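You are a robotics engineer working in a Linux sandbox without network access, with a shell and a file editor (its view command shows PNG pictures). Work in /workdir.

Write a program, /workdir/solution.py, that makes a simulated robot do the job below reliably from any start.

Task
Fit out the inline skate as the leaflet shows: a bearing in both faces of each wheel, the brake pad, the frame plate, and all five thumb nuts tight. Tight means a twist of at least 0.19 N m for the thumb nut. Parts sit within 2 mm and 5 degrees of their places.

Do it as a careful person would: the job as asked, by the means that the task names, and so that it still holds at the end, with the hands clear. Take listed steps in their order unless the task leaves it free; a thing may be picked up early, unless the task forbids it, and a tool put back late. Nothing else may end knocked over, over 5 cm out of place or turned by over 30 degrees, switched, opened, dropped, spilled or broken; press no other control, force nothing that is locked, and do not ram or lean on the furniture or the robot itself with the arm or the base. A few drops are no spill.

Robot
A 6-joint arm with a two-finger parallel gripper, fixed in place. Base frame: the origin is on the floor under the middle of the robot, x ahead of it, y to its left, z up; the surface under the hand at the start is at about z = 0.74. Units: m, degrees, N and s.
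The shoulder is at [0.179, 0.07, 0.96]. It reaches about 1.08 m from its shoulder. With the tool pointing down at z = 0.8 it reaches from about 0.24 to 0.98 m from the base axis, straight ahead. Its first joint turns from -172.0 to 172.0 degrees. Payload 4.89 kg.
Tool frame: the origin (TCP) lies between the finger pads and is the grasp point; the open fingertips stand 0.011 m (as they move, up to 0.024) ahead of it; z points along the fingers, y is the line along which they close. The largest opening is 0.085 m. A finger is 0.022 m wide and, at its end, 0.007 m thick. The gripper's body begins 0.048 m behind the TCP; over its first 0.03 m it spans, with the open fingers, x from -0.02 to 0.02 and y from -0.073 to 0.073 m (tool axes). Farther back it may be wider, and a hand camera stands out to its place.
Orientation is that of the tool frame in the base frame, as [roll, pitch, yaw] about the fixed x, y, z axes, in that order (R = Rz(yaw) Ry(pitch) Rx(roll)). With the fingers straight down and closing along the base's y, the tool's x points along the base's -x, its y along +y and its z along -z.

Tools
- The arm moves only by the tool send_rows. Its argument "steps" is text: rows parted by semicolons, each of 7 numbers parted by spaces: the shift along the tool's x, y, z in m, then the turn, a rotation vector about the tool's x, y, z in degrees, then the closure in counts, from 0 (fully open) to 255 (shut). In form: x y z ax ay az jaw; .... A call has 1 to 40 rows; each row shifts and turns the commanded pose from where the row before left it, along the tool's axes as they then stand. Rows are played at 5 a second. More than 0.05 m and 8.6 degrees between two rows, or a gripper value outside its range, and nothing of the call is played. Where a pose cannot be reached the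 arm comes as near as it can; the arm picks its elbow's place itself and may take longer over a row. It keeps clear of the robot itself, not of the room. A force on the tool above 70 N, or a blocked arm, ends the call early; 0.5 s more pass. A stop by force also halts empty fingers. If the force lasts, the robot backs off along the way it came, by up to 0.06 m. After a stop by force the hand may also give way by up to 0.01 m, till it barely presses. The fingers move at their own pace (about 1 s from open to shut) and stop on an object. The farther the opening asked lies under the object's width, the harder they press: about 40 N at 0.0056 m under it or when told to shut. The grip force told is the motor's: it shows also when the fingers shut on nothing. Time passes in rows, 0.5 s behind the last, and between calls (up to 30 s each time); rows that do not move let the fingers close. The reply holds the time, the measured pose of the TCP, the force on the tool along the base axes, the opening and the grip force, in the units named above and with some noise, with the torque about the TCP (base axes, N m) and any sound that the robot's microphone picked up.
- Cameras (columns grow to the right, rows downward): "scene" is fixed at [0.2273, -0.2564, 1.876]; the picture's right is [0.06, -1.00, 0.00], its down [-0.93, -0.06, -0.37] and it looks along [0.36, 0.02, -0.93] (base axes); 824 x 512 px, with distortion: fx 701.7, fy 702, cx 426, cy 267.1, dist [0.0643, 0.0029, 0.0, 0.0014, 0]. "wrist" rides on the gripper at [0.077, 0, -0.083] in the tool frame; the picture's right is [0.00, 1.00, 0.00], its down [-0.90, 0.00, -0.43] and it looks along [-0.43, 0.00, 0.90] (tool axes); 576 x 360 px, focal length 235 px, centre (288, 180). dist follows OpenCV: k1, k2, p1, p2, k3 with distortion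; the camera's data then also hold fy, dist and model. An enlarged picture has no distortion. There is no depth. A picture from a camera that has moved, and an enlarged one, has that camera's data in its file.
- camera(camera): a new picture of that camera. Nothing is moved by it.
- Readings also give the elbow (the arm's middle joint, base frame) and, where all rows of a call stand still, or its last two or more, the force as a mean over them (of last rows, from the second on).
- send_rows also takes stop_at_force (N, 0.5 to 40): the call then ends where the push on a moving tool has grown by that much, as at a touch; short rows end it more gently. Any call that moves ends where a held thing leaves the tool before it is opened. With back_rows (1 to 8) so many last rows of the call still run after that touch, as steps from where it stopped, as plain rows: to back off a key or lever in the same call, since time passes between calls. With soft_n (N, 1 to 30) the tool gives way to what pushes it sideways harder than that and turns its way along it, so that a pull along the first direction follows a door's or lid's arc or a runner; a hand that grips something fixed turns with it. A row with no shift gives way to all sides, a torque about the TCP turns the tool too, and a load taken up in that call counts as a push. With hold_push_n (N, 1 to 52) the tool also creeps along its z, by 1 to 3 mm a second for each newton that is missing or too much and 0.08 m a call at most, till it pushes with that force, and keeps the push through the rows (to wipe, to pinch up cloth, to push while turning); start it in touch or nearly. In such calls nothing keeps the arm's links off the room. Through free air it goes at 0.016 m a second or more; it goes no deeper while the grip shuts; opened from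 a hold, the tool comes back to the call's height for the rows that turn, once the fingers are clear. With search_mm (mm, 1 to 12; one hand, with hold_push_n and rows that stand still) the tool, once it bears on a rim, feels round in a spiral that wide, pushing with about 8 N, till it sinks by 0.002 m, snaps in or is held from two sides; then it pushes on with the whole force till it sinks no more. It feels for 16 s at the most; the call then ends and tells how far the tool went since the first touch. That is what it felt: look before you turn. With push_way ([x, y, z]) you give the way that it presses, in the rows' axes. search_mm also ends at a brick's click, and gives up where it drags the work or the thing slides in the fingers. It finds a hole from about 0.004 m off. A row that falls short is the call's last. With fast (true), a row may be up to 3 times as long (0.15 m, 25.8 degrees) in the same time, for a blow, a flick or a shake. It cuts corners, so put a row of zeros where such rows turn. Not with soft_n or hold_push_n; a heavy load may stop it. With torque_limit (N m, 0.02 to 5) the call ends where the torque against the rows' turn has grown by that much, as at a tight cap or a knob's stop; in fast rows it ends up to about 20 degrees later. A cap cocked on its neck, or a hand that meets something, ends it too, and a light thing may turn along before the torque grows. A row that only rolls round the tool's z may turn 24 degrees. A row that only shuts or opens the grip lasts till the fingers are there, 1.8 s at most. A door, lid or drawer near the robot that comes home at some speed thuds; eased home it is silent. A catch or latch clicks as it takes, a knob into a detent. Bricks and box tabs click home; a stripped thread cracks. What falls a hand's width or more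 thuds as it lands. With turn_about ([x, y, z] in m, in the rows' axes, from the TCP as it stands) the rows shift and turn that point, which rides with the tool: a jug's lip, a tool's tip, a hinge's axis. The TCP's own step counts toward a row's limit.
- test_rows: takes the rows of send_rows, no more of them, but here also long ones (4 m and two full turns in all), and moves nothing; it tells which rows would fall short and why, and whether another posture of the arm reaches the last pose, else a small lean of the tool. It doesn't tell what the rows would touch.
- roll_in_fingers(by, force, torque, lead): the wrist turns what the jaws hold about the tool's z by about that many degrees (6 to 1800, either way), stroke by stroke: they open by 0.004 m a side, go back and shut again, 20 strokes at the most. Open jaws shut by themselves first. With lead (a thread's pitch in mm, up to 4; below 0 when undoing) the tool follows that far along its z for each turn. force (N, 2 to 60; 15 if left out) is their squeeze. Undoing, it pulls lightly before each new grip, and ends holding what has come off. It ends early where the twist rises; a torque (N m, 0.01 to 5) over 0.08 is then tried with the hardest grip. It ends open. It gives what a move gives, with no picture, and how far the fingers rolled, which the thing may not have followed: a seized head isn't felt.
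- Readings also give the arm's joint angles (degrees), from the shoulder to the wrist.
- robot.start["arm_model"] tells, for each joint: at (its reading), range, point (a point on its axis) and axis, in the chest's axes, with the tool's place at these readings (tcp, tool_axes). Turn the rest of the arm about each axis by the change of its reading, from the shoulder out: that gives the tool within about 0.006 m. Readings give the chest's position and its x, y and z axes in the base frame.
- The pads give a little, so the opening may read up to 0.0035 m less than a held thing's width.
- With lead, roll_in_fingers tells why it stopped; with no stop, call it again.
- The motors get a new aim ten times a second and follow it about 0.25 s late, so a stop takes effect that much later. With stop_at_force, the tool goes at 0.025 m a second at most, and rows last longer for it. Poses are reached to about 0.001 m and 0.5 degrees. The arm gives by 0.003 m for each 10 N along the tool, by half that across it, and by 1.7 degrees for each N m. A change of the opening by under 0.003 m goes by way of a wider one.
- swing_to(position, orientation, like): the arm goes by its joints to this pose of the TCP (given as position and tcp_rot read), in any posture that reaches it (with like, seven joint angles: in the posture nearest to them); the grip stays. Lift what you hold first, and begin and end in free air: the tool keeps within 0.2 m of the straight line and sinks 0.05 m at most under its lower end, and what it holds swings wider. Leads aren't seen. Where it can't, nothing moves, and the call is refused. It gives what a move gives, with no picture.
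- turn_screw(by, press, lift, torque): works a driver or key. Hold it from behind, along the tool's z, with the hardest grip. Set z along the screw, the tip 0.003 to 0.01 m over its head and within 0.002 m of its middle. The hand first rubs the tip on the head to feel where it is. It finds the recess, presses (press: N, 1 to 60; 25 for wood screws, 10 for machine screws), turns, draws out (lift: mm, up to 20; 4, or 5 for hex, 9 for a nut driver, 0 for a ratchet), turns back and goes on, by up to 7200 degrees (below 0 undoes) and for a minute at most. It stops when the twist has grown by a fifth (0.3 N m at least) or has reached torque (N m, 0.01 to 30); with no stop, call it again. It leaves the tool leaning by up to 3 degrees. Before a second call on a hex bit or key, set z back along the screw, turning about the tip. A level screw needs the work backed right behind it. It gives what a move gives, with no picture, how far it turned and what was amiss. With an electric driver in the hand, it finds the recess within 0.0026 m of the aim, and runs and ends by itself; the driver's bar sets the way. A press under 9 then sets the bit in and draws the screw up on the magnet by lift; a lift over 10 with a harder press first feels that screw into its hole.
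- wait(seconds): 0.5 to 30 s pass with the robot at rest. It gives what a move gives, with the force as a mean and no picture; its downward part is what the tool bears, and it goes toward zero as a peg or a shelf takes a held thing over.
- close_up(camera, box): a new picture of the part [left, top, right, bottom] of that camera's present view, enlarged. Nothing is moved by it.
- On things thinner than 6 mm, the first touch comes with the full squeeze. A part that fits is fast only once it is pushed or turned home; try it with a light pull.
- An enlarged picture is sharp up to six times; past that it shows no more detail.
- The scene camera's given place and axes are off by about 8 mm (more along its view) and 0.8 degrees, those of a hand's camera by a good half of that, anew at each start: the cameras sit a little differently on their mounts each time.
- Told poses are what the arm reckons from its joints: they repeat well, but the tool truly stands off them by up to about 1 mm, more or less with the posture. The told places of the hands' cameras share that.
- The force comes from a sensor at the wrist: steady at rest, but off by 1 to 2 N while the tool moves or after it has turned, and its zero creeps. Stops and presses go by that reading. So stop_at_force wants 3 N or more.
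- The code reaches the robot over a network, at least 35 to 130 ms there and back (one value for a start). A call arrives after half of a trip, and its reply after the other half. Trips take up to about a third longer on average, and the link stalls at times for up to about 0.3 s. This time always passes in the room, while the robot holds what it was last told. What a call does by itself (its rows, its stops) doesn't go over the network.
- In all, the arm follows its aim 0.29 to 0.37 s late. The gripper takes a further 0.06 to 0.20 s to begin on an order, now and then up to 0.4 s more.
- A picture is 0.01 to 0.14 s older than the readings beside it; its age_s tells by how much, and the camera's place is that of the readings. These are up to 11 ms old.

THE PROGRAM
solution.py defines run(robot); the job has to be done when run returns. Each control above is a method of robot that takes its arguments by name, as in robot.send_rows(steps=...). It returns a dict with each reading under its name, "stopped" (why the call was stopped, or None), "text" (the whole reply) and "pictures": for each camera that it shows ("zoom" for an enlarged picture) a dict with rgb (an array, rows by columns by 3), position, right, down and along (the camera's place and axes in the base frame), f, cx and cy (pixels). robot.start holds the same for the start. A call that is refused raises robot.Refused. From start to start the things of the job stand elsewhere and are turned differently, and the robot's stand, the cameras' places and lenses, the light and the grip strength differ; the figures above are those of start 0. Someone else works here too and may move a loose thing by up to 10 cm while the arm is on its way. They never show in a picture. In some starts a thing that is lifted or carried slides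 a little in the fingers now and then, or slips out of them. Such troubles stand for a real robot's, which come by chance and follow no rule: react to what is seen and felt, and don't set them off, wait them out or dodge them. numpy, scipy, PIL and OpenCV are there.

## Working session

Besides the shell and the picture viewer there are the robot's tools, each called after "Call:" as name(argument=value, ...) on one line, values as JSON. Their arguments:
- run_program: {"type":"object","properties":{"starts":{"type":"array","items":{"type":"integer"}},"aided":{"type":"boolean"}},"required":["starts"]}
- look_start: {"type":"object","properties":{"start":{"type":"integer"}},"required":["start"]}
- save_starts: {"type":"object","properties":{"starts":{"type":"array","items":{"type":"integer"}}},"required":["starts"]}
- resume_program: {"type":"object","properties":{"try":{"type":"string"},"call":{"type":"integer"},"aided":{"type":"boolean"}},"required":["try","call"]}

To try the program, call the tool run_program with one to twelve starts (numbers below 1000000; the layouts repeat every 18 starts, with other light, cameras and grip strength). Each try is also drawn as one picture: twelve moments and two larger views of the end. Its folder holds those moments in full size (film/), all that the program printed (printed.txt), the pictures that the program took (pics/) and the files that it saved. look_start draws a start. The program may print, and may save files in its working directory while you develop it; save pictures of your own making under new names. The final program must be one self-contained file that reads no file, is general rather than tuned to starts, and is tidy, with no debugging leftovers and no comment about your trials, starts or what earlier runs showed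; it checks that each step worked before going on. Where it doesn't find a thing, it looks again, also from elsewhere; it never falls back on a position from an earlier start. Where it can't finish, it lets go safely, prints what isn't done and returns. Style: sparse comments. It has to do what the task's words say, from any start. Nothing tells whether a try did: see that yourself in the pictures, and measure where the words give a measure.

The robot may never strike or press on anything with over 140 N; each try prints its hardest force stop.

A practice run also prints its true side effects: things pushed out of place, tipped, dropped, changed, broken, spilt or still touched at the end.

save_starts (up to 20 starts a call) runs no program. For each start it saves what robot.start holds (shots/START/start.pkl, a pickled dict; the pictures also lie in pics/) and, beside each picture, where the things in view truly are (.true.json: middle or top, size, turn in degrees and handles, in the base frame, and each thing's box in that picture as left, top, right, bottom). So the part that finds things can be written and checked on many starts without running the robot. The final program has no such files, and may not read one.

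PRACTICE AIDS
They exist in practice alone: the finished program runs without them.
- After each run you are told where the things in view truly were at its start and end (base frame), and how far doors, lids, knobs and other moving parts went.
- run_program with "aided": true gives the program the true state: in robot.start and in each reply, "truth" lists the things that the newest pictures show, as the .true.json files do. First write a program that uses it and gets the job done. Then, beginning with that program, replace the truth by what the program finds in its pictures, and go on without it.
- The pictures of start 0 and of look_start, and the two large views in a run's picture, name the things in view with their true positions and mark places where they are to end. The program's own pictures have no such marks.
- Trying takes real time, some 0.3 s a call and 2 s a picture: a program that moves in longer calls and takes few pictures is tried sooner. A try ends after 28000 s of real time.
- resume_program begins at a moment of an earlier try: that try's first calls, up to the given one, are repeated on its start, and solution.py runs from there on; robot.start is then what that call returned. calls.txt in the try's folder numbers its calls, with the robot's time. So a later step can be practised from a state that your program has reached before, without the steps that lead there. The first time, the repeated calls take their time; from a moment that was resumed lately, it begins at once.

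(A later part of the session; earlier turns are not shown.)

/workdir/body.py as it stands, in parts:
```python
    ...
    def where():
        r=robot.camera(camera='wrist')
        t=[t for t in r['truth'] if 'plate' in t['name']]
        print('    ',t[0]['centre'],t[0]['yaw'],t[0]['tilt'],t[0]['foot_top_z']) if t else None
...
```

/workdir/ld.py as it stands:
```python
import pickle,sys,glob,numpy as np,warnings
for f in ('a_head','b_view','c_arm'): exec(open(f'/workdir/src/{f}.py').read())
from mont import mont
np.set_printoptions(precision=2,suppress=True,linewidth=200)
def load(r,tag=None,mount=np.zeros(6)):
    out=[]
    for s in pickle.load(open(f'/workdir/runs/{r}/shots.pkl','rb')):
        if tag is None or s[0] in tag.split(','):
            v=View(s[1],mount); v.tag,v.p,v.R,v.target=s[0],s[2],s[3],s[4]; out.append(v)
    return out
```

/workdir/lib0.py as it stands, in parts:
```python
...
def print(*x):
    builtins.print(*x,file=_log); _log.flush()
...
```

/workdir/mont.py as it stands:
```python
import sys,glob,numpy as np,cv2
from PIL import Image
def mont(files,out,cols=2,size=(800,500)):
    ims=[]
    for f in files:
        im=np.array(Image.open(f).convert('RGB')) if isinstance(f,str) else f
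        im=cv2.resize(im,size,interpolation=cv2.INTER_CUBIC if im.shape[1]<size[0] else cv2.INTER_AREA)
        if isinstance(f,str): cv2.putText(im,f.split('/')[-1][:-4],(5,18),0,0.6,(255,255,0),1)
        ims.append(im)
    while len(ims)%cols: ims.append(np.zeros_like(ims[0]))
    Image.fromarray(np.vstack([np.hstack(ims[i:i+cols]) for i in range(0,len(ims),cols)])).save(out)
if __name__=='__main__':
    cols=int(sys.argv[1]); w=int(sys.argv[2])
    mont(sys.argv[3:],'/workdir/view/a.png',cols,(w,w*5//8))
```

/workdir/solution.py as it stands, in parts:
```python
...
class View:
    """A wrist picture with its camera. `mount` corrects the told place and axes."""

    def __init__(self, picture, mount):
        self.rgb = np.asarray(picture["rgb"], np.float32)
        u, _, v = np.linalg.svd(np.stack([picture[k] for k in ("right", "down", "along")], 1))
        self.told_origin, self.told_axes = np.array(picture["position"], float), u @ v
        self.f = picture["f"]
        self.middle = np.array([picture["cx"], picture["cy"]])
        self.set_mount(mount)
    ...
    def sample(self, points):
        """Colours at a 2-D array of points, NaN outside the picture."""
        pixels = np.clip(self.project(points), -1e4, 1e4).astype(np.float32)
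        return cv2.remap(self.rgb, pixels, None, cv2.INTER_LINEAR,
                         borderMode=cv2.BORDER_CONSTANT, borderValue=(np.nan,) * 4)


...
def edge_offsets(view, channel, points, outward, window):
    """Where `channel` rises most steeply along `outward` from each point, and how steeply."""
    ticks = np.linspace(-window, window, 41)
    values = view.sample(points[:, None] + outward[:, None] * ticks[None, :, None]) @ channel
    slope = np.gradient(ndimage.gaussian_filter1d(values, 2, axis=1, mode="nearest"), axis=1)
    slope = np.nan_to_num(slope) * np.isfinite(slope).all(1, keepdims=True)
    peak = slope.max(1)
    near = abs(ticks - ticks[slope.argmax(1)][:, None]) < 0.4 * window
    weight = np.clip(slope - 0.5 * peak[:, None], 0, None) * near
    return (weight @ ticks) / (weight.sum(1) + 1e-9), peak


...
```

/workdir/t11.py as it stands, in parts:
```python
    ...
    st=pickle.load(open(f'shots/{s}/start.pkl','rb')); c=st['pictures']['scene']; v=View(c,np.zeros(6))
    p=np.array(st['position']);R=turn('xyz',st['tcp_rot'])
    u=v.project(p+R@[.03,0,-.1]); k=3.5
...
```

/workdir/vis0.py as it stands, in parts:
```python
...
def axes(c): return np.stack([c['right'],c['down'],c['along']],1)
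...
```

View /workdir/view/a.png

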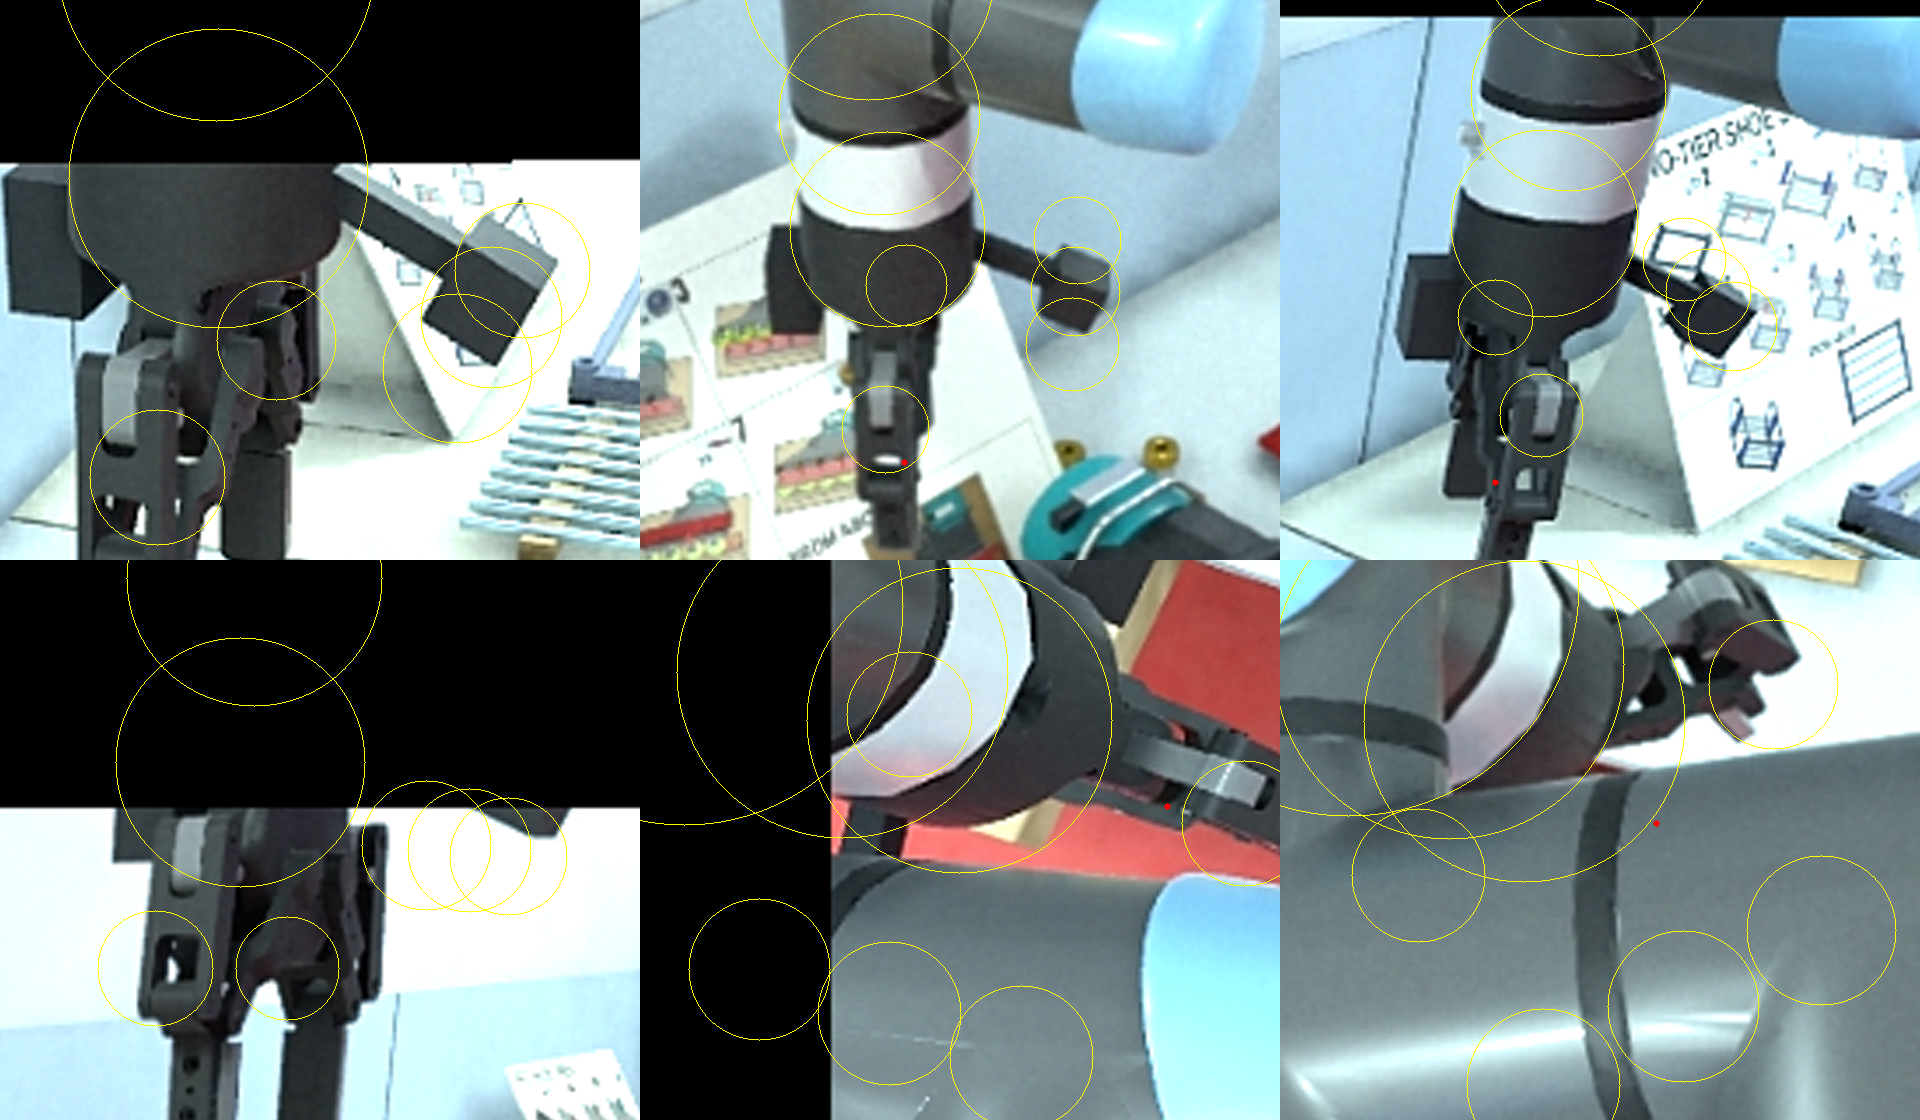

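```bash
cd /workdir; cat > src/a_head.py <<'E'
"""Fits out the inline skate: bearings, wheels, brake pad, frame plate and thumb nuts."""
import copy
from dataclasses import dataclass

import cv2
import numpy as np
from scipy import ndimage
from scipy.optimize import least_squares
from scipy.spatial.transform import Rotation

MM = 0.001
UP = np.array([0.0, 0.0, 1.0])

# The robot
FIRST_AXIS = np.array([0.06, 0.0, 0.0])
SHOULDER_HEIGHT = 0.96
WRIST_SIDE, WRIST_LINK, TOOL_LENGTH = 0.129, 0.1, 0.242
EASY_STRETCH, FULL_STRETCH = 0.8, 0.815
MAX_OPENING = 0.0853
CAMERA_IN_TOOL = np.array([0.077, 0.0, -0.083])
CAMERA_PITCH = 25.5
PICTURE_SIZE = np.array([576, 360])
FOCAL_LENGTH = 234.7

# The skate's frame: x toward the heel, y toward the boot, z up from the table.
TABLE = 0.74
STUDS = np.array([[-121.5, 0, 0], [-59.5, 0, 0], [2.5, 0, 0], [64.5, 0, 0], [121.5, 8, 0]]) * MM
FRAME_TOP, COLLAR_TOP, WHEEL_TOP, PLATE_TOP, STUD_TIP = np.array([46, 47, 69, 75, 87.5]) * MM
PLATE_WIDTH, PLATE_THICKNESS, PLATE_MIDDLE = np.array([50, 6, 11]) * MM
PEG_TOP, REST_TOP = 17 * MM, 12 * MM
LEAFLET_FOOT, LEAFLET_SLOPE, LEAFLET_WIDTH, LEAFLET_HEIGHT = 0.197, 0.5, 0.42, 0.275
FRONT_LANE = -0.085
CARRY_HEIGHT = 0.155

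RED = (346, 14)
COLLAR_EDGES = ((5.72 * MM, (1, -1.5, 0)),)
HOLE_EDGES = ((4.4 * MM, (1, -1, 0)),)


@dataclass(frozen=True)
class Kind:
    """A round part. `edges` are circles on its top face, each with the colour mix that rises outward."""
    name: str
    width: float
    height: float
    hues: tuple
    saturation: float
    colour_radius: float
    edges: tuple
    squeeze: float      # opening asked when gripping
    tips: float         # fingertips above its underside
    offset: float = 0   # its middle along the tool's x
    yaw: float = 0      # turn of the tool at the stud, to clear sole and neighbours


BEARING = Kind("bearing", 22 * MM, 7 * MM, (205, 245), 0.42, 9 * MM,
               ((6.0 * MM, (-1, 0, 1)), (9.1 * MM, (1, 0, -1))), squeeze=19 * MM, tips=-3 * MM)
WHEEL = Kind("wheel", 58 * MM, 22 * MM, (62, 105), 0.45, 29 * MM,
             ((19 * MM, (0, 1, -1)),), squeeze=0, tips=6 * MM, offset=-3 * MM, yaw=40)
PAD = Kind("brake pad", 37 * MM, 22 * MM, (12, 35), 0.6, 18.5 * MM,
           ((5.0 * MM, (1, 0, 0)),), squeeze=32 * MM, tips=6 * MM, yaw=45)
NUT = Kind("thumb nut", 24.5 * MM, 14 * MM, (36, 66), 0.42, 12.3 * MM,
           ((4.4 * MM, (0.5, 0.5, -0.5)), (12.2 * MM, (0, -1, 1))), squeeze=21 * MM, tips=2.5 * MM)


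class Trouble(Exception):
    """A step that could not be completed."""


def turn(axes, degrees):
    return Rotation.from_euler(axes, degrees, degrees=True).as_matrix()


def heading(degrees):
    angle = np.radians(degrees)
    return np.stack([np.cos(angle), np.sin(angle), np.zeros_like(angle)], -1)


def angle_of(vector):
    return float(np.degrees(np.arctan2(vector[1], vector[0])))


def wrap(degrees):
    return (degrees + 180) % 360 - 180


def at_height(point, z):
    return np.array([point[0], point[1], z])


def flat_distance(a, b):
    return float(np.hypot(a[0] - b[0], a[1] - b[1]))


def down(yaw, lean=0.0):
    """Tool pointing down, the camera looking toward `yaw`; `lean` tips the fingers that way."""
    return turn("z", 180 + yaw) @ turn("x", 180) @ turn("y", -lean)


@dataclass
class Frame:
    origin: np.ndarray
    axes: np.ndarray

    @property
    def yaw(self):
        return angle_of(self.axes[:, 0])

    def to_base(self, local):
        return self.origin + np.asarray(local) @ self.axes.T

    def to_local(self, points):
        return (np.asarray(points) - self.origin) @ self.axes


def fit_level_frame(local, points, z):
    """The level frame that lays `local` on `points` in plan, and the largest misfit."""
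    a, b = (np.asarray(p)[:, :2] @ [1, 1j] for p in (local, points))
    spin = np.sum((b - b.mean()) * np.conj(a - a.mean()))
    spin /= abs(spin)
    shift = b.mean() - spin * a.mean()
    frame = Frame(np.array([shift.real, shift.imag, z]), turn("z", np.degrees(np.angle(spin))))
    return frame, float(abs(spin * a + shift - b).max())


E
cat > src/b_view.py <<'E'
class View:
    """A wrist picture with its camera. `mount` corrects the told place and axes."""

    def __init__(self, picture, mount):
        self.rgb = np.asarray(picture["rgb"], np.float32)
        u, _, v = np.linalg.svd(np.stack([picture[k] for k in ("right", "down", "along")], 1))
        self.told = Frame(np.array(picture["position"], float), u @ v)
        self.f = picture["f"]
        self.middle = np.array([picture["cx"], picture["cy"]])
        self.set_mount(mount)

    def set_mount(self, mount):
        self.origin = self.told.to_base(mount[:3])
        self.axes = self.told.axes @ Rotation.from_rotvec(mount[3:]).as_matrix()

    def within(self, frame):
        """The same picture, with places counted in `frame`."""
        view = copy.copy(self)
        view.origin, view.axes = frame.to_local(self.origin), frame.axes.T @ self.axes
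        return view

    def project(self, points):
        d = (np.asarray(points) - self.origin) @ self.axes
        return self.middle + self.f * d[..., :2] / np.maximum(d[..., 2:], 1e-6)

    def on_plane(self, pixels, z):
        xy = (np.asarray(pixels, float) - self.middle) / self.f
        ray = np.concatenate([xy, np.ones_like(xy[..., :1])], -1) @ self.axes.T
        return self.origin + ray * (z - self.origin[2]) / ray[..., 2:]

    def in_line(self, point, z):
        """The place at height z that is seen in line with `point`."""
        return self.origin + (point - self.origin) * (z - self.origin[2]) / (point[2] - self.origin[2])

    def sample(self, points):
        """Colours at a 2-D array of points, NaN outside the picture."""
        pixels = np.clip(self.project(points), -1e4, 1e4).astype(np.float32)
        return cv2.remap(self.rgb, pixels, None, cv2.INTER_LINEAR,
                         borderMode=cv2.BORDER_CONSTANT, borderValue=(np.nan,) * 4)


def grid(centre, half, step):
    ticks = np.arange(-round(half / step), round(half / step) + 1) * step
    return centre + ticks[:, None, None] * heading(0) + ticks[None, :, None] * heading(90)


def coloured(rgb, hues, saturation):
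    hue, sat, value = np.moveaxis(cv2.cvtColor(np.nan_to_num(rgb) / 255, cv2.COLOR_RGB2HSV), -1, 0)
    return ((hue - hues[0]) % 360 <= (hues[1] - hues[0]) % 360) & (sat > saturation) & (value > 0.08)


def cluttered(rgb):
    """Wood, brass, paint and tyres are warm in colour; the bare table is not."""
    return rgb[..., 0] > 1.12 * rgb[..., 2] + 2


def blobs(mask, points):
    labels, _ = ndimage.label(mask)
    return [points[box][labels[box] == i + 1] for i, box in enumerate(ndimage.find_objects(labels))]


def spots(view, kind, centre, half, step):
    """Places round `centre` where the picture shows a patch of the kind's colour and size."""
    points = grid(centre, half, step)
    rgb = view.sample(points)
    mask = coloured(rgb, kind.hues, kind.saturation)
    if kind is NUT:
        mask = coloured(rgb, kind.hues, 0.6) | (coloured(rgb, (42, 70), 0.2) & (rgb[..., 0] > 170))
    mask = ndimage.binary_fill_holes(ndimage.binary_closing(mask, iterations=2))
    found = []
    for blob in blobs(ndimage.binary_opening(mask, iterations=2), points):
        radius = np.sqrt(len(blob) / np.pi) * step
        extent = np.linalg.norm(blob - blob.mean(0), axis=1).max()
        if 0.65 < radius / kind.colour_radius < 1.65 and extent < 1.6 * radius:
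            found.append(blob.mean(0))
    return found


def red_bars(view, z, half=0.6):
    """Red rectangles of the plate's size at height z, as level frames at their middles."""
    points = grid(view.on_plane(view.middle, z), half, 2 * MM)
    red = ndimage.binary_fill_holes(ndimage.binary_closing(coloured(view.sample(points), RED, 0.45), iterations=2))
    bars = []
    for blob in blobs(ndimage.binary_opening(red, iterations=3), points):
        middle, (length, width), yaw = cv2.minAreaRect(blob[:, :2].astype(np.float32))
        if length < width:
            length, width, yaw = width, length, yaw + 90
        if 0.25 < length < 0.3 and 0.04 < width < 0.065 and len(blob) * (2 * MM) ** 2 > 0.8 * length * width:
            bars.append(Frame(at_height(middle, z), turn("z", yaw)))
    return bars


def both_ways(bar):
    """The two frames on the row of holes or studs that a red bar may have."""
    return [Frame(bar.origin - PLATE_MIDDLE * axes[:, 1], axes) for axes in (bar.axes, bar.axes @ turn("z", 180))]


def skate_in(view):
    """The skate's frame: a red bar with the black boot along one side."""
    beside = np.stack(np.meshgrid(np.linspace(-0.08, 0.08, 9), np.linspace(0.05, 0.08, 5), [0.0]), -1)[:, :, 0]
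    for bar in red_bars(view, TABLE + FRAME_TOP):
        frames = both_ways(bar)
        shades = [np.median(view.sample(frame.to_base(beside))) for frame in frames]
        if np.isfinite(shades).all() and min(shades) < 0.55 * max(shades):
            frame = frames[int(np.argmin(shades))]
            return Frame(at_height(frame.origin, TABLE), frame.axes)
    return None


def edge_offsets(view, channel, points, outward, window):
    """Where `channel` rises most steeply along `outward` from each point, and how steeply."""
    ticks = np.linspace(-window, window, 41)
    values = view.sample(points[:, None] + outward[:, None] * ticks[None, :, None]) @ channel
    slope = np.gradient(ndimage.gaussian_filter1d(values, 2, axis=1, mode="nearest"), axis=1)
    slope = np.nan_to_num(slope) * np.isfinite(slope).all(1, keepdims=True)
    peak = slope.max(1)
    near = abs(ticks - ticks[slope.argmax(1)][:, None]) < 0.5 * window
    weight = np.clip(slope - 0.5 * peak[:, None], 0, None) * near
    return (weight @ ticks) / (weight.sum(1) + 1e-9), peak


def robust_solve(design, values, used):
    weights = used * 1.0
    for _ in range(8):
        solution = np.linalg.lstsq(design * weights[:, None], values * weights, rcond=None)[0]
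        misfit = values - design @ solution
        spread = 1.5 * np.median(abs(misfit[used])) + 1e-6
        weights = used / (1 + (misfit / (2.5 * spread)) ** 2)
    return solution, spread


@dataclass
class Circle:
    centre: np.ndarray
    scale: float    # seen size over true size
    squash: float   # how much longer it looks along the line of sight than across
    spread: float


def fit_circle(view, centre, edges, oval=False, window=1.5 * MM):
    """Refines concentric level circles."""
    centre = np.array(centre, float)
    true_radii = np.array([radius for radius, _ in edges])
    radii, squash = true_radii.copy(), 0.0
    angles = np.arange(0, 360, 5.0)
    outward = heading(angles)
    lengthwise = np.cos(np.radians(angles - angle_of(centre - view.origin))) ** 2 * oval
    for _ in range(4):
        design, values, used = [], [], []
        for i, (_, channel) in enumerate(edges):
            rim = centre + (radii[i] * (1 + squash * lengthwise))[:, None] * outward
            offset, peak = edge_offsets(view, np.array(channel), rim, outward, window)
            own = np.tile(np.eye(len(edges))[i], (len(angles), 1))
            design.append(np.c_[outward[:, :2], radii[i] * lengthwise, own])
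            values.append(offset)
            used.append(peak > max(0.25 * np.median(peak), 0.3))
        used = np.concatenate(used)
        if used.mean() < 0.65:
            return None
        solution, spread = robust_solve(np.vstack(design), np.concatenate(values), used)
        centre[:2] += solution[:2]
        squash += solution[2]
        radii += solution[3:]
    if spread > 0.3 * MM or abs(radii / true_radii - 1).max() > 0.2:
        return None
    return Circle(centre, radii.sum() / true_radii.sum(), squash, spread)


def match_circle(view, centre, edges, reach, step=0.4 * MM):
    """The place within `reach` of `centre` that looks most like these circles, and how much."""
    size = max(radius for radius, _ in edges) + 2 * MM
    distance = np.linalg.norm(grid(np.zeros(3), size, step), axis=-1)
    points = grid(centre, size + reach, step)
    rgb = view.sample(points)
    if not np.isfinite(rgb).any():
        return centre, -np.inf
    rgb = np.where(np.isfinite(rgb), rgb, np.nanmean(rgb, (0, 1)))
    score = 0
    for radius, channel in edges:
        kernel = (distance - radius) * np.exp(-((distance - radius) / (0.9 * MM)) ** 2)
        kernel = np.where(kernel > 0, kernel / kernel[kernel > 0].sum(), kernel / -kernel[kernel < 0].sum())
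        score += cv2.matchTemplate((rgb @ channel).astype(np.float32), kernel.astype(np.float32), cv2.TM_CCORR)
    best = np.array(np.unravel_index(score.argmax(), score.shape)) + len(distance) // 2
    return points[tuple(best)], float(score.max())


def find_circle(view, guess, edges, reach, heights=None, oval=False):
    """Level circles seen near `guess`, tried at each of `heights`."""
    matches = [match_circle(view, view.in_line(guess, z), edges, reach) for z in heights or [guess[2]]]
    return fit_circle(view, max(matches, key=lambda match: match[1])[0], edges, oval)


def by_size(view, circle):
    """Where the circle is if its seen size tells its distance."""
    return view.origin + (circle.centre - view.origin) / circle.scale


def fit_plate(view, guess, reach):
    """The frame of the plate's top face, from the holes seen near those of the frame `guess`."""
    plate = guess
    for _ in range(2):
        local = view.within(plate)
        seen = [(hole, find_circle(local, hole, HOLE_EDGES, reach)) for hole in STUDS]
        seen = [(hole, circle.centre) for hole, circle in seen if circle]
        if len(seen) < 3:
            return None
        holes, centres = map(np.array, zip(*seen))

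        def moved(x):
            return Frame(x[:3], Rotation.from_rotvec([0, *x[3:]]).as_matrix())

        def misfit(x):
            return (local.on_plane(local.project(moved(x).to_base(holes)), 0) - centres)[:, :2].ravel() / MM

        fit = least_squares(misfit, np.zeros(5), x_scale=1e-3)
        #D log("   plate fit", len(seen), fit.x[:3] / MM, np.degrees(fit.x[3:]), fit.fun)
        if abs(fit.fun).max() > 0.8:
            return None
        plate = Frame(plate.to_base(fit.x[:3]), plate.axes @ moved(fit.x).axes)
        reach = 2 * MM
    return plate


def fit_mount(views, z):
    """The camera's true mounting, from bearings at height z seen from several sides."""
    places, seen = [], []
    for i, view in enumerate(views):
        for spot in spots(view, BEARING, view.on_plane(view.middle, z), 0.2, MM):
            circle = fit_circle(view, spot, BEARING.edges)
            if circle and abs(circle.scale - 1) < 0.08:
                near = [j for j, place in enumerate(places) if flat_distance(place, circle.centre) < 0.025]
                if not near:
                    places.append(circle.centre)
                seen.append((i, near[0] if near else len(places) - 1, *view.project(circle.centre)))
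    if len(seen) < 20 or len({row[0] for row in seen}) < 5:
        return None
    seen = np.array(seen)

    def misfit(mount):
        points = np.zeros((len(seen), 2))
        for i, view in enumerate(views):
            view.set_mount(mount)
            points[seen[:, 0] == i] = view.on_plane(seen[seen[:, 0] == i, 2:], z)[:, :2]
        return (points - [np.mean(points[seen[:, 1] == j], 0) for j in seen[:, 1]]).ravel() / MM

    fit = least_squares(misfit, np.zeros(6), loss="soft_l1", f_scale=0.2, x_scale=1e-3)
    #D log("mount", len(seen), fit.x[:3] / MM, np.degrees(fit.x[3:]), np.sqrt(np.mean(fit.fun ** 2)), np.percentile(abs(fit.fun), 90))
    return fit.x if np.percentile(abs(fit.fun), 90) < 0.4 else None


E
cat > src/c_arm.py <<'E'
def azimuth(point):
    return angle_of(point - FIRST_AXIS)


def wrist_joints(position, rotation):
    """The two wrist joints nearest the forearm, and the shoulder, for this tool pose."""
    centre = position - TOOL_LENGTH * rotation[:, 2]
    radius = max(flat_distance(centre, FIRST_AXIS), WRIST_SIDE)
    outward = heading(azimuth(centre) - np.degrees(np.arcsin(WRIST_SIDE / radius)))
    lean = np.arctan2(rotation[:, 2] @ outward, -rotation[2, 2])
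    second = centre - WRIST_LINK * (np.cos(lean) * outward + np.sin(lean) * UP)
    first = second - WRIST_SIDE * np.array([-outward[1], outward[0], 0])
    return second, first, at_height(FIRST_AXIS, SHOULDER_HEIGHT)


def stretch(position, rotation):
    """Length that upper arm and forearm must span."""
    _, first, shoulder = wrist_joints(position, rotation)
    return float(np.linalg.norm(first - shoulder))


def within_reach(position, rotation):
    """The pose, drawn toward the robot as far as is needed to reach it."""
    while stretch(position, rotation) > EASY_STRETCH + 5 * MM and flat_distance(position, FIRST_AXIS) > 0.3:
        position = position - 3 * MM * heading(azimuth(position))
    return position, rotation


def fingertip_length(opening):
    return float(np.interp(opening / MM, [25, 37, 50, 59, 72, 85], [23.2, 22.0, 20.0, 18.4, 15.0, 10.3])) * MM


def finger_balls(position, rotation, opening):
    """The fingers as rows of x, y, z, radius."""
    half, tip = opening / MM / 2, fingertip_length(opening) / MM
    balls = np.array([ball for side in (-1, 1) for ball in (
        (-7, side * (half + 4), tip - 4, 4), (7, side * (half + 4), tip - 4, 4),
        (0, side * (half + 4), tip - 22, 11), (0, side * (half + 12), tip - 52, 18))]) * MM
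    return np.c_[position + balls[:, :3] @ rotation.T, balls[:, 3]]


def body_balls(position, rotation):
    """Gripper body, camera and wrist as rows of x, y, z, radius."""
    balls = np.array([(0, -53, -60, 20), (0, 53, -60, 20), (0, 0, -100, 38), (0, 0, -140, 40), (0, 0, -190, 42),
                      (0, 0, -255, 50), (82, 0, -96, 20), (-38, 0, -100, 26)]) * MM
    second, first, shoulder = wrist_joints(position, rotation)
    joints = [second, (first + second) / 2, first, 0.88 * first + 0.12 * shoulder]
    return np.r_[np.c_[position + balls[:, :3] @ rotation.T, balls[:, 3]], np.c_[joints, [0.055] * 4]]


def unwound_yaw(position, rotation):
    """The tool's yaw, counted so that it changes as the last joint can turn."""
    radius = max(flat_distance(position, FIRST_AXIS), WRIST_SIDE)
    neutral = azimuth(position) - np.degrees(np.arcsin(WRIST_SIDE / radius))
    return neutral + wrap(angle_of(-rotation[:, 0]) - neutral)


def poses_between(start, end, step):
    (p0, r0), (p1, r1) = start, end
    yaw0, yaw1 = unwound_yaw(p0, r0), unwound_yaw(p1, r1)
    tilt0 = turn("z", -yaw0) @ r0
    swing = Rotation.from_matrix(tilt0.T @ turn("z", -yaw1) @ r1).as_rotvec()
    degrees = abs(yaw1 - yaw0) + np.degrees(np.linalg.norm(swing))
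    count = int(max(1, np.ceil(np.linalg.norm(p1 - p0) / step), np.ceil(degrees / 8.4)))
    return [(p0 + t * (p1 - p0), turn("z", yaw0 + t * (yaw1 - yaw0)) @ tilt0 @ Rotation.from_rotvec(t * swing).as_matrix())
            for t in np.arange(1, count + 1) / count]


def viewpoint(target, yaw, height, slant=0.0, lean=0.0):
    """Tool pose whose camera sees `target` from `height` above it, `slant` degrees off the vertical."""
    rotation = down(yaw, lean)
    camera = target + height * (UP - np.tan(np.radians(slant)) * heading(yaw))
    return camera - rotation @ CAMERA_IN_TOOL, rotation


class Arm:
    """Moves the tool to poses in the base frame and takes wrist pictures."""

    def __init__(self, robot):
        self.robot = robot
        self.mount = np.zeros(6)
        self.jaw = 0
        self.adopt(robot.start)

    def read(self, reply):
        self.reply = reply
        self.position = np.array(reply["position"], float)
        self.rotation = turn("xyz", reply["tcp_rot"])
        self.opening = reply["opening"]

    def adopt(self, reply):
        """Takes the measured pose as the one that the next rows start from."""
        self.read(reply)
        self.aim = self.position, self.rotation

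    def lag(self):
        """How far the fingers are from where they were sent."""
        angle = Rotation.from_matrix(self.rotation.T @ self.aim[1]).magnitude()
        return float(np.linalg.norm(self.position - self.aim[0]) + 0.05 * angle)

    def row(self, shift=(0, 0, 0), spin=(0, 0, 0)):
        return " ".join(f"{v:.6f}" for v in (*shift, *spin)) + f" {self.jaw}"

    def rows_to(self, position, rotation, step):
        rows = []
        for p, r in poses_between(self.aim, (np.array(position, float), rotation), step):
            p0, r0 = self.aim
            rows.append(self.row(r0.T @ (p - p0), Rotation.from_matrix(r0.T @ r).as_rotvec(degrees=True)))
            self.aim = p, r
        return rows

    def play(self, rows, **limits):
        """Plays rows; False if they were cut short."""
        for first in range(0, len(rows), 40):
            self.read(self.robot.send_rows(steps="; ".join(rows[first:first + 40]), **limits))
            #D trace(self, rows, limits)
            if self.reply["stopped"]:
                self.adopt(self.reply)
                return False
        if self.lag() > 3 * MM:
            self.read(self.robot.send_rows(steps="; ".join([self.row()] * 3)))
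            #D trace(self, [], "lag")
            if self.lag() > 5 * MM:
                self.adopt(self.reply)
                return False
        return True

    def move(self, position, rotation=None, via=(), step=0.045, settle=0):
        """Free move, by way of the poses in `via`."""
        rotation = self.aim[1] if rotation is None else rotation
        rows = [row for pose in (*via, (position, rotation)) for row in self.rows_to(*pose, step)]
        return self.play(rows + [self.row()] * settle)

    def arrive(self, position, rotation=None, **options):
        """Moves and settles; what the tool then lacks is made up in the next move."""
        done = self.move(position, rotation, settle=3, **options)
        self.adopt(self.reply)
        return done

    def feel(self, position, rotation=None, force=6, step=4 * MM):
        """Guarded move; True if it met something."""
        rotation = self.aim[1] if rotation is None else rotation
        return not self.play(self.rows_to(position, rotation, step), stop_at_force=force)

    def set_opening(self, width):
        """Sets the opening for the rows to come."""
        self.jaw = int(np.clip(round(255 * (1 - width / MAX_OPENING)), 0, 255))

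    def grip(self, width):
        self.set_opening(width)
        self.play([self.row()] * 3)

    def holds(self, width):
        return abs(self.opening - width) < 2 * MM and self.reply["gripper_force"] > 2

    def look(self, target=None, zoom=1.0):
        """Wrist picture, enlarged round `target` if that is given."""
        if target is None:
            return View(self.robot.camera(camera="wrist")["pictures"]["wrist"], self.mount)
        x, y, z = turn("y", CAMERA_PITCH) @ (self.rotation.T @ (target - self.position) - CAMERA_IN_TOOL)
        size = PICTURE_SIZE / zoom
        middle = PICTURE_SIZE / 2 + FOCAL_LENGTH * np.array([y, -x]) / z
        corner = np.clip(middle - size / 2, 0, PICTURE_SIZE - size)
        box = [int(round(v)) for v in (*corner, *(corner + size))]
        return View(self.robot.close_up(camera="wrist", box=box)["pictures"]["zoom"], self.mount)


E
cat > t12.py <<'E'
def log(*a): print(*a)
from ld import *
cal=pickle.load(open('cal016.pkl','rb'))
ims=[]
for r,(m,o,y) in cal.items():
    V=load(r,'cal'); print(r, fit_mount(V,.764)*1e3, m*1e3)
    for v in load(r,'nut,pad',m):
        K=NUT if v.tag=='nut' else PAD
        c=find_circle(v,at_height(v.target,TABLE+K.height),K.edges,.008)
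        print(v.tag,c and (c.centre*1e3,round(c.scale,3),round(c.spread*1e3,3)), v.target*1e3)
        if c and (K is PAD or len(ims)%3==1 or 0):
            rr=np.arange(0,.021,.0005)
            pr=np.nanmean(v.sample(c.centre+heading(np.arange(0,360,5.))[:,None]*rr[None,:,None]),0)
            if r=='016_start4': print(np.c_[rr*1e3,pr].T.round(0).astype(int))
        if c: ims.append(np.nan_to_num(v.sample(grid(c.centre,.025,.0001))).astype(np.uint8))
    for v in load(r,'platew',m):
        for b in red_bars(v,.758):
            print(b.origin,b.yaw,[fit_plate(v,f,.005) for f in both_ways(b)])
mont(ims,'view/a.png',6,(330,330))
E
python3 t12.py
```

```text
016_start4 [ 1.59 -0.76  4.07  0.33  6.65 -0.39] [ 3.21 -0.52  4.94  1.66 -0.2   4.76]
pad (array([ 603.98, -191.7 ,  762.  ]), np.float64(0.827), np.float64(0.023)) [ 604. -191.  762.]
[[  0   0   1   2   2   2   3   4   4   5   5   6   6   7   7   8   8   8   9  10  10  10  11  12  12  12  13  14  14  14  15  16  16  16  17  18  18  18  19  20  20  20]
 [  5   2   3   5   9  12  18  26  50 109 115 131 133 133 133 134 133 133 133 134 133 133 133 133 133 134 134 133 133 133 133 134 127 120 120 120 118 112  96  82  81  81]
 [  2   1   1   2   2   3   5  10  21  62  63  76  78  78  78  78  78  77  77  78  77  77  77  77  77  78  78  77  77  77  77  77  73  68  68  67  67  75  81  78  82  86]
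 [  2   1   1   1   1   1   2   3   5  26  23  33  34  34  34  34  34  33  34  34  34  33  33  33  33  33  33  33  33  33  33  33  29  25  25  25  28  49  69  74  80  87]]
nut (array([ 802.44, -514.67,  754.  ]), np.float64(0.987), np.float64(0.168)) [ 802. -514.  754.]
[[  0   0   1   2   2   2   3   4   4   5   5   6   6   7   7   8   8   8   9  10  10  10  11  12  12  12  13  14  14  14  15  16  16  16  17  18  18  18  19  20  20  20]
 [ 37  42  38  33  31  31  31  32  39  76  96  97  96  97  96  96  97  96  96  97  97  96  97  95  90  92  90  90  91  92  93  94  95  96  99 100 102 104 105 106 107 108]
 [ 29  37  34  30  28  28  28  29  34  68  84  85  85  85  85  85  85  85  85  85  85  85  85  84  85  96  99 100 101 103 105 107 109 112 114 115 117 120 121 123 124 125]
 [ 14  19  18  16  15  15  15  17  15  26  31  30  30  30  30  30  30  30  30  30  30  30  30  33  54  85  93  95  98 101 105 110 113 115 118 120 122 124 126 127 128 130]]
nut (array([ 652.34, -431.24,  754.  ]), np.float64(0.992), np.float64(0.189)) [ 652. -430.  754.]
016_start8 [ 0.5  -2.54 -8.01 -5.02  6.55 -1.72] [-0.29 -2.45 -7.73 -4.66  9.85 -4.9 ]
pad (array([ 771.16, -586.7 ,  762.  ]), np.float64(0.84), np.float64(0.027)) [ 771. -587.  762.]
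nut (array([ 505.82, -425.65,  754.  ]), np.float64(0.996), np.float64(0.183)) [ 506. -426.  754.]
nut (array([ 514.45, -472.52,  754.  ]), np.float64(0.993), np.float64(0.206)) [ 515. -472.  754.]
nut (array([ 704.35, -330.59,  754.  ]), np.float64(0.998), np.float64(0.171)) [ 704. -331.  754.]
nut (array([ 522.46, -666.  ,  754.  ]), np.float64(0.996), np.float64(0.148)) [ 522. -666.  754.]
nut (array([ 510.62, -581.72,  754.  ]), np.float64(0.995), np.float64(0.214)) [ 511. -581.  754.]
016_start17 [-2.02  1.79 -0.97 -0.17 -2.41  2.87] [-2.47  1.5  -1.8  -1.6  -0.99  4.52]
pad (array([ 470.54, -673.44,  762.  ]), np.float64(0.823), np.float64(0.019)) [ 470. -673.  762.]
nut (array([ 382.48, -349.19,  754.  ]), np.float64(0.992), np.float64(0.182)) [ 382. -349.  754.]
nut (array([ 513.09, -430.89,  754.  ]), np.float64(0.994), np.float64(0.178)) [ 513. -431.  754.]
```

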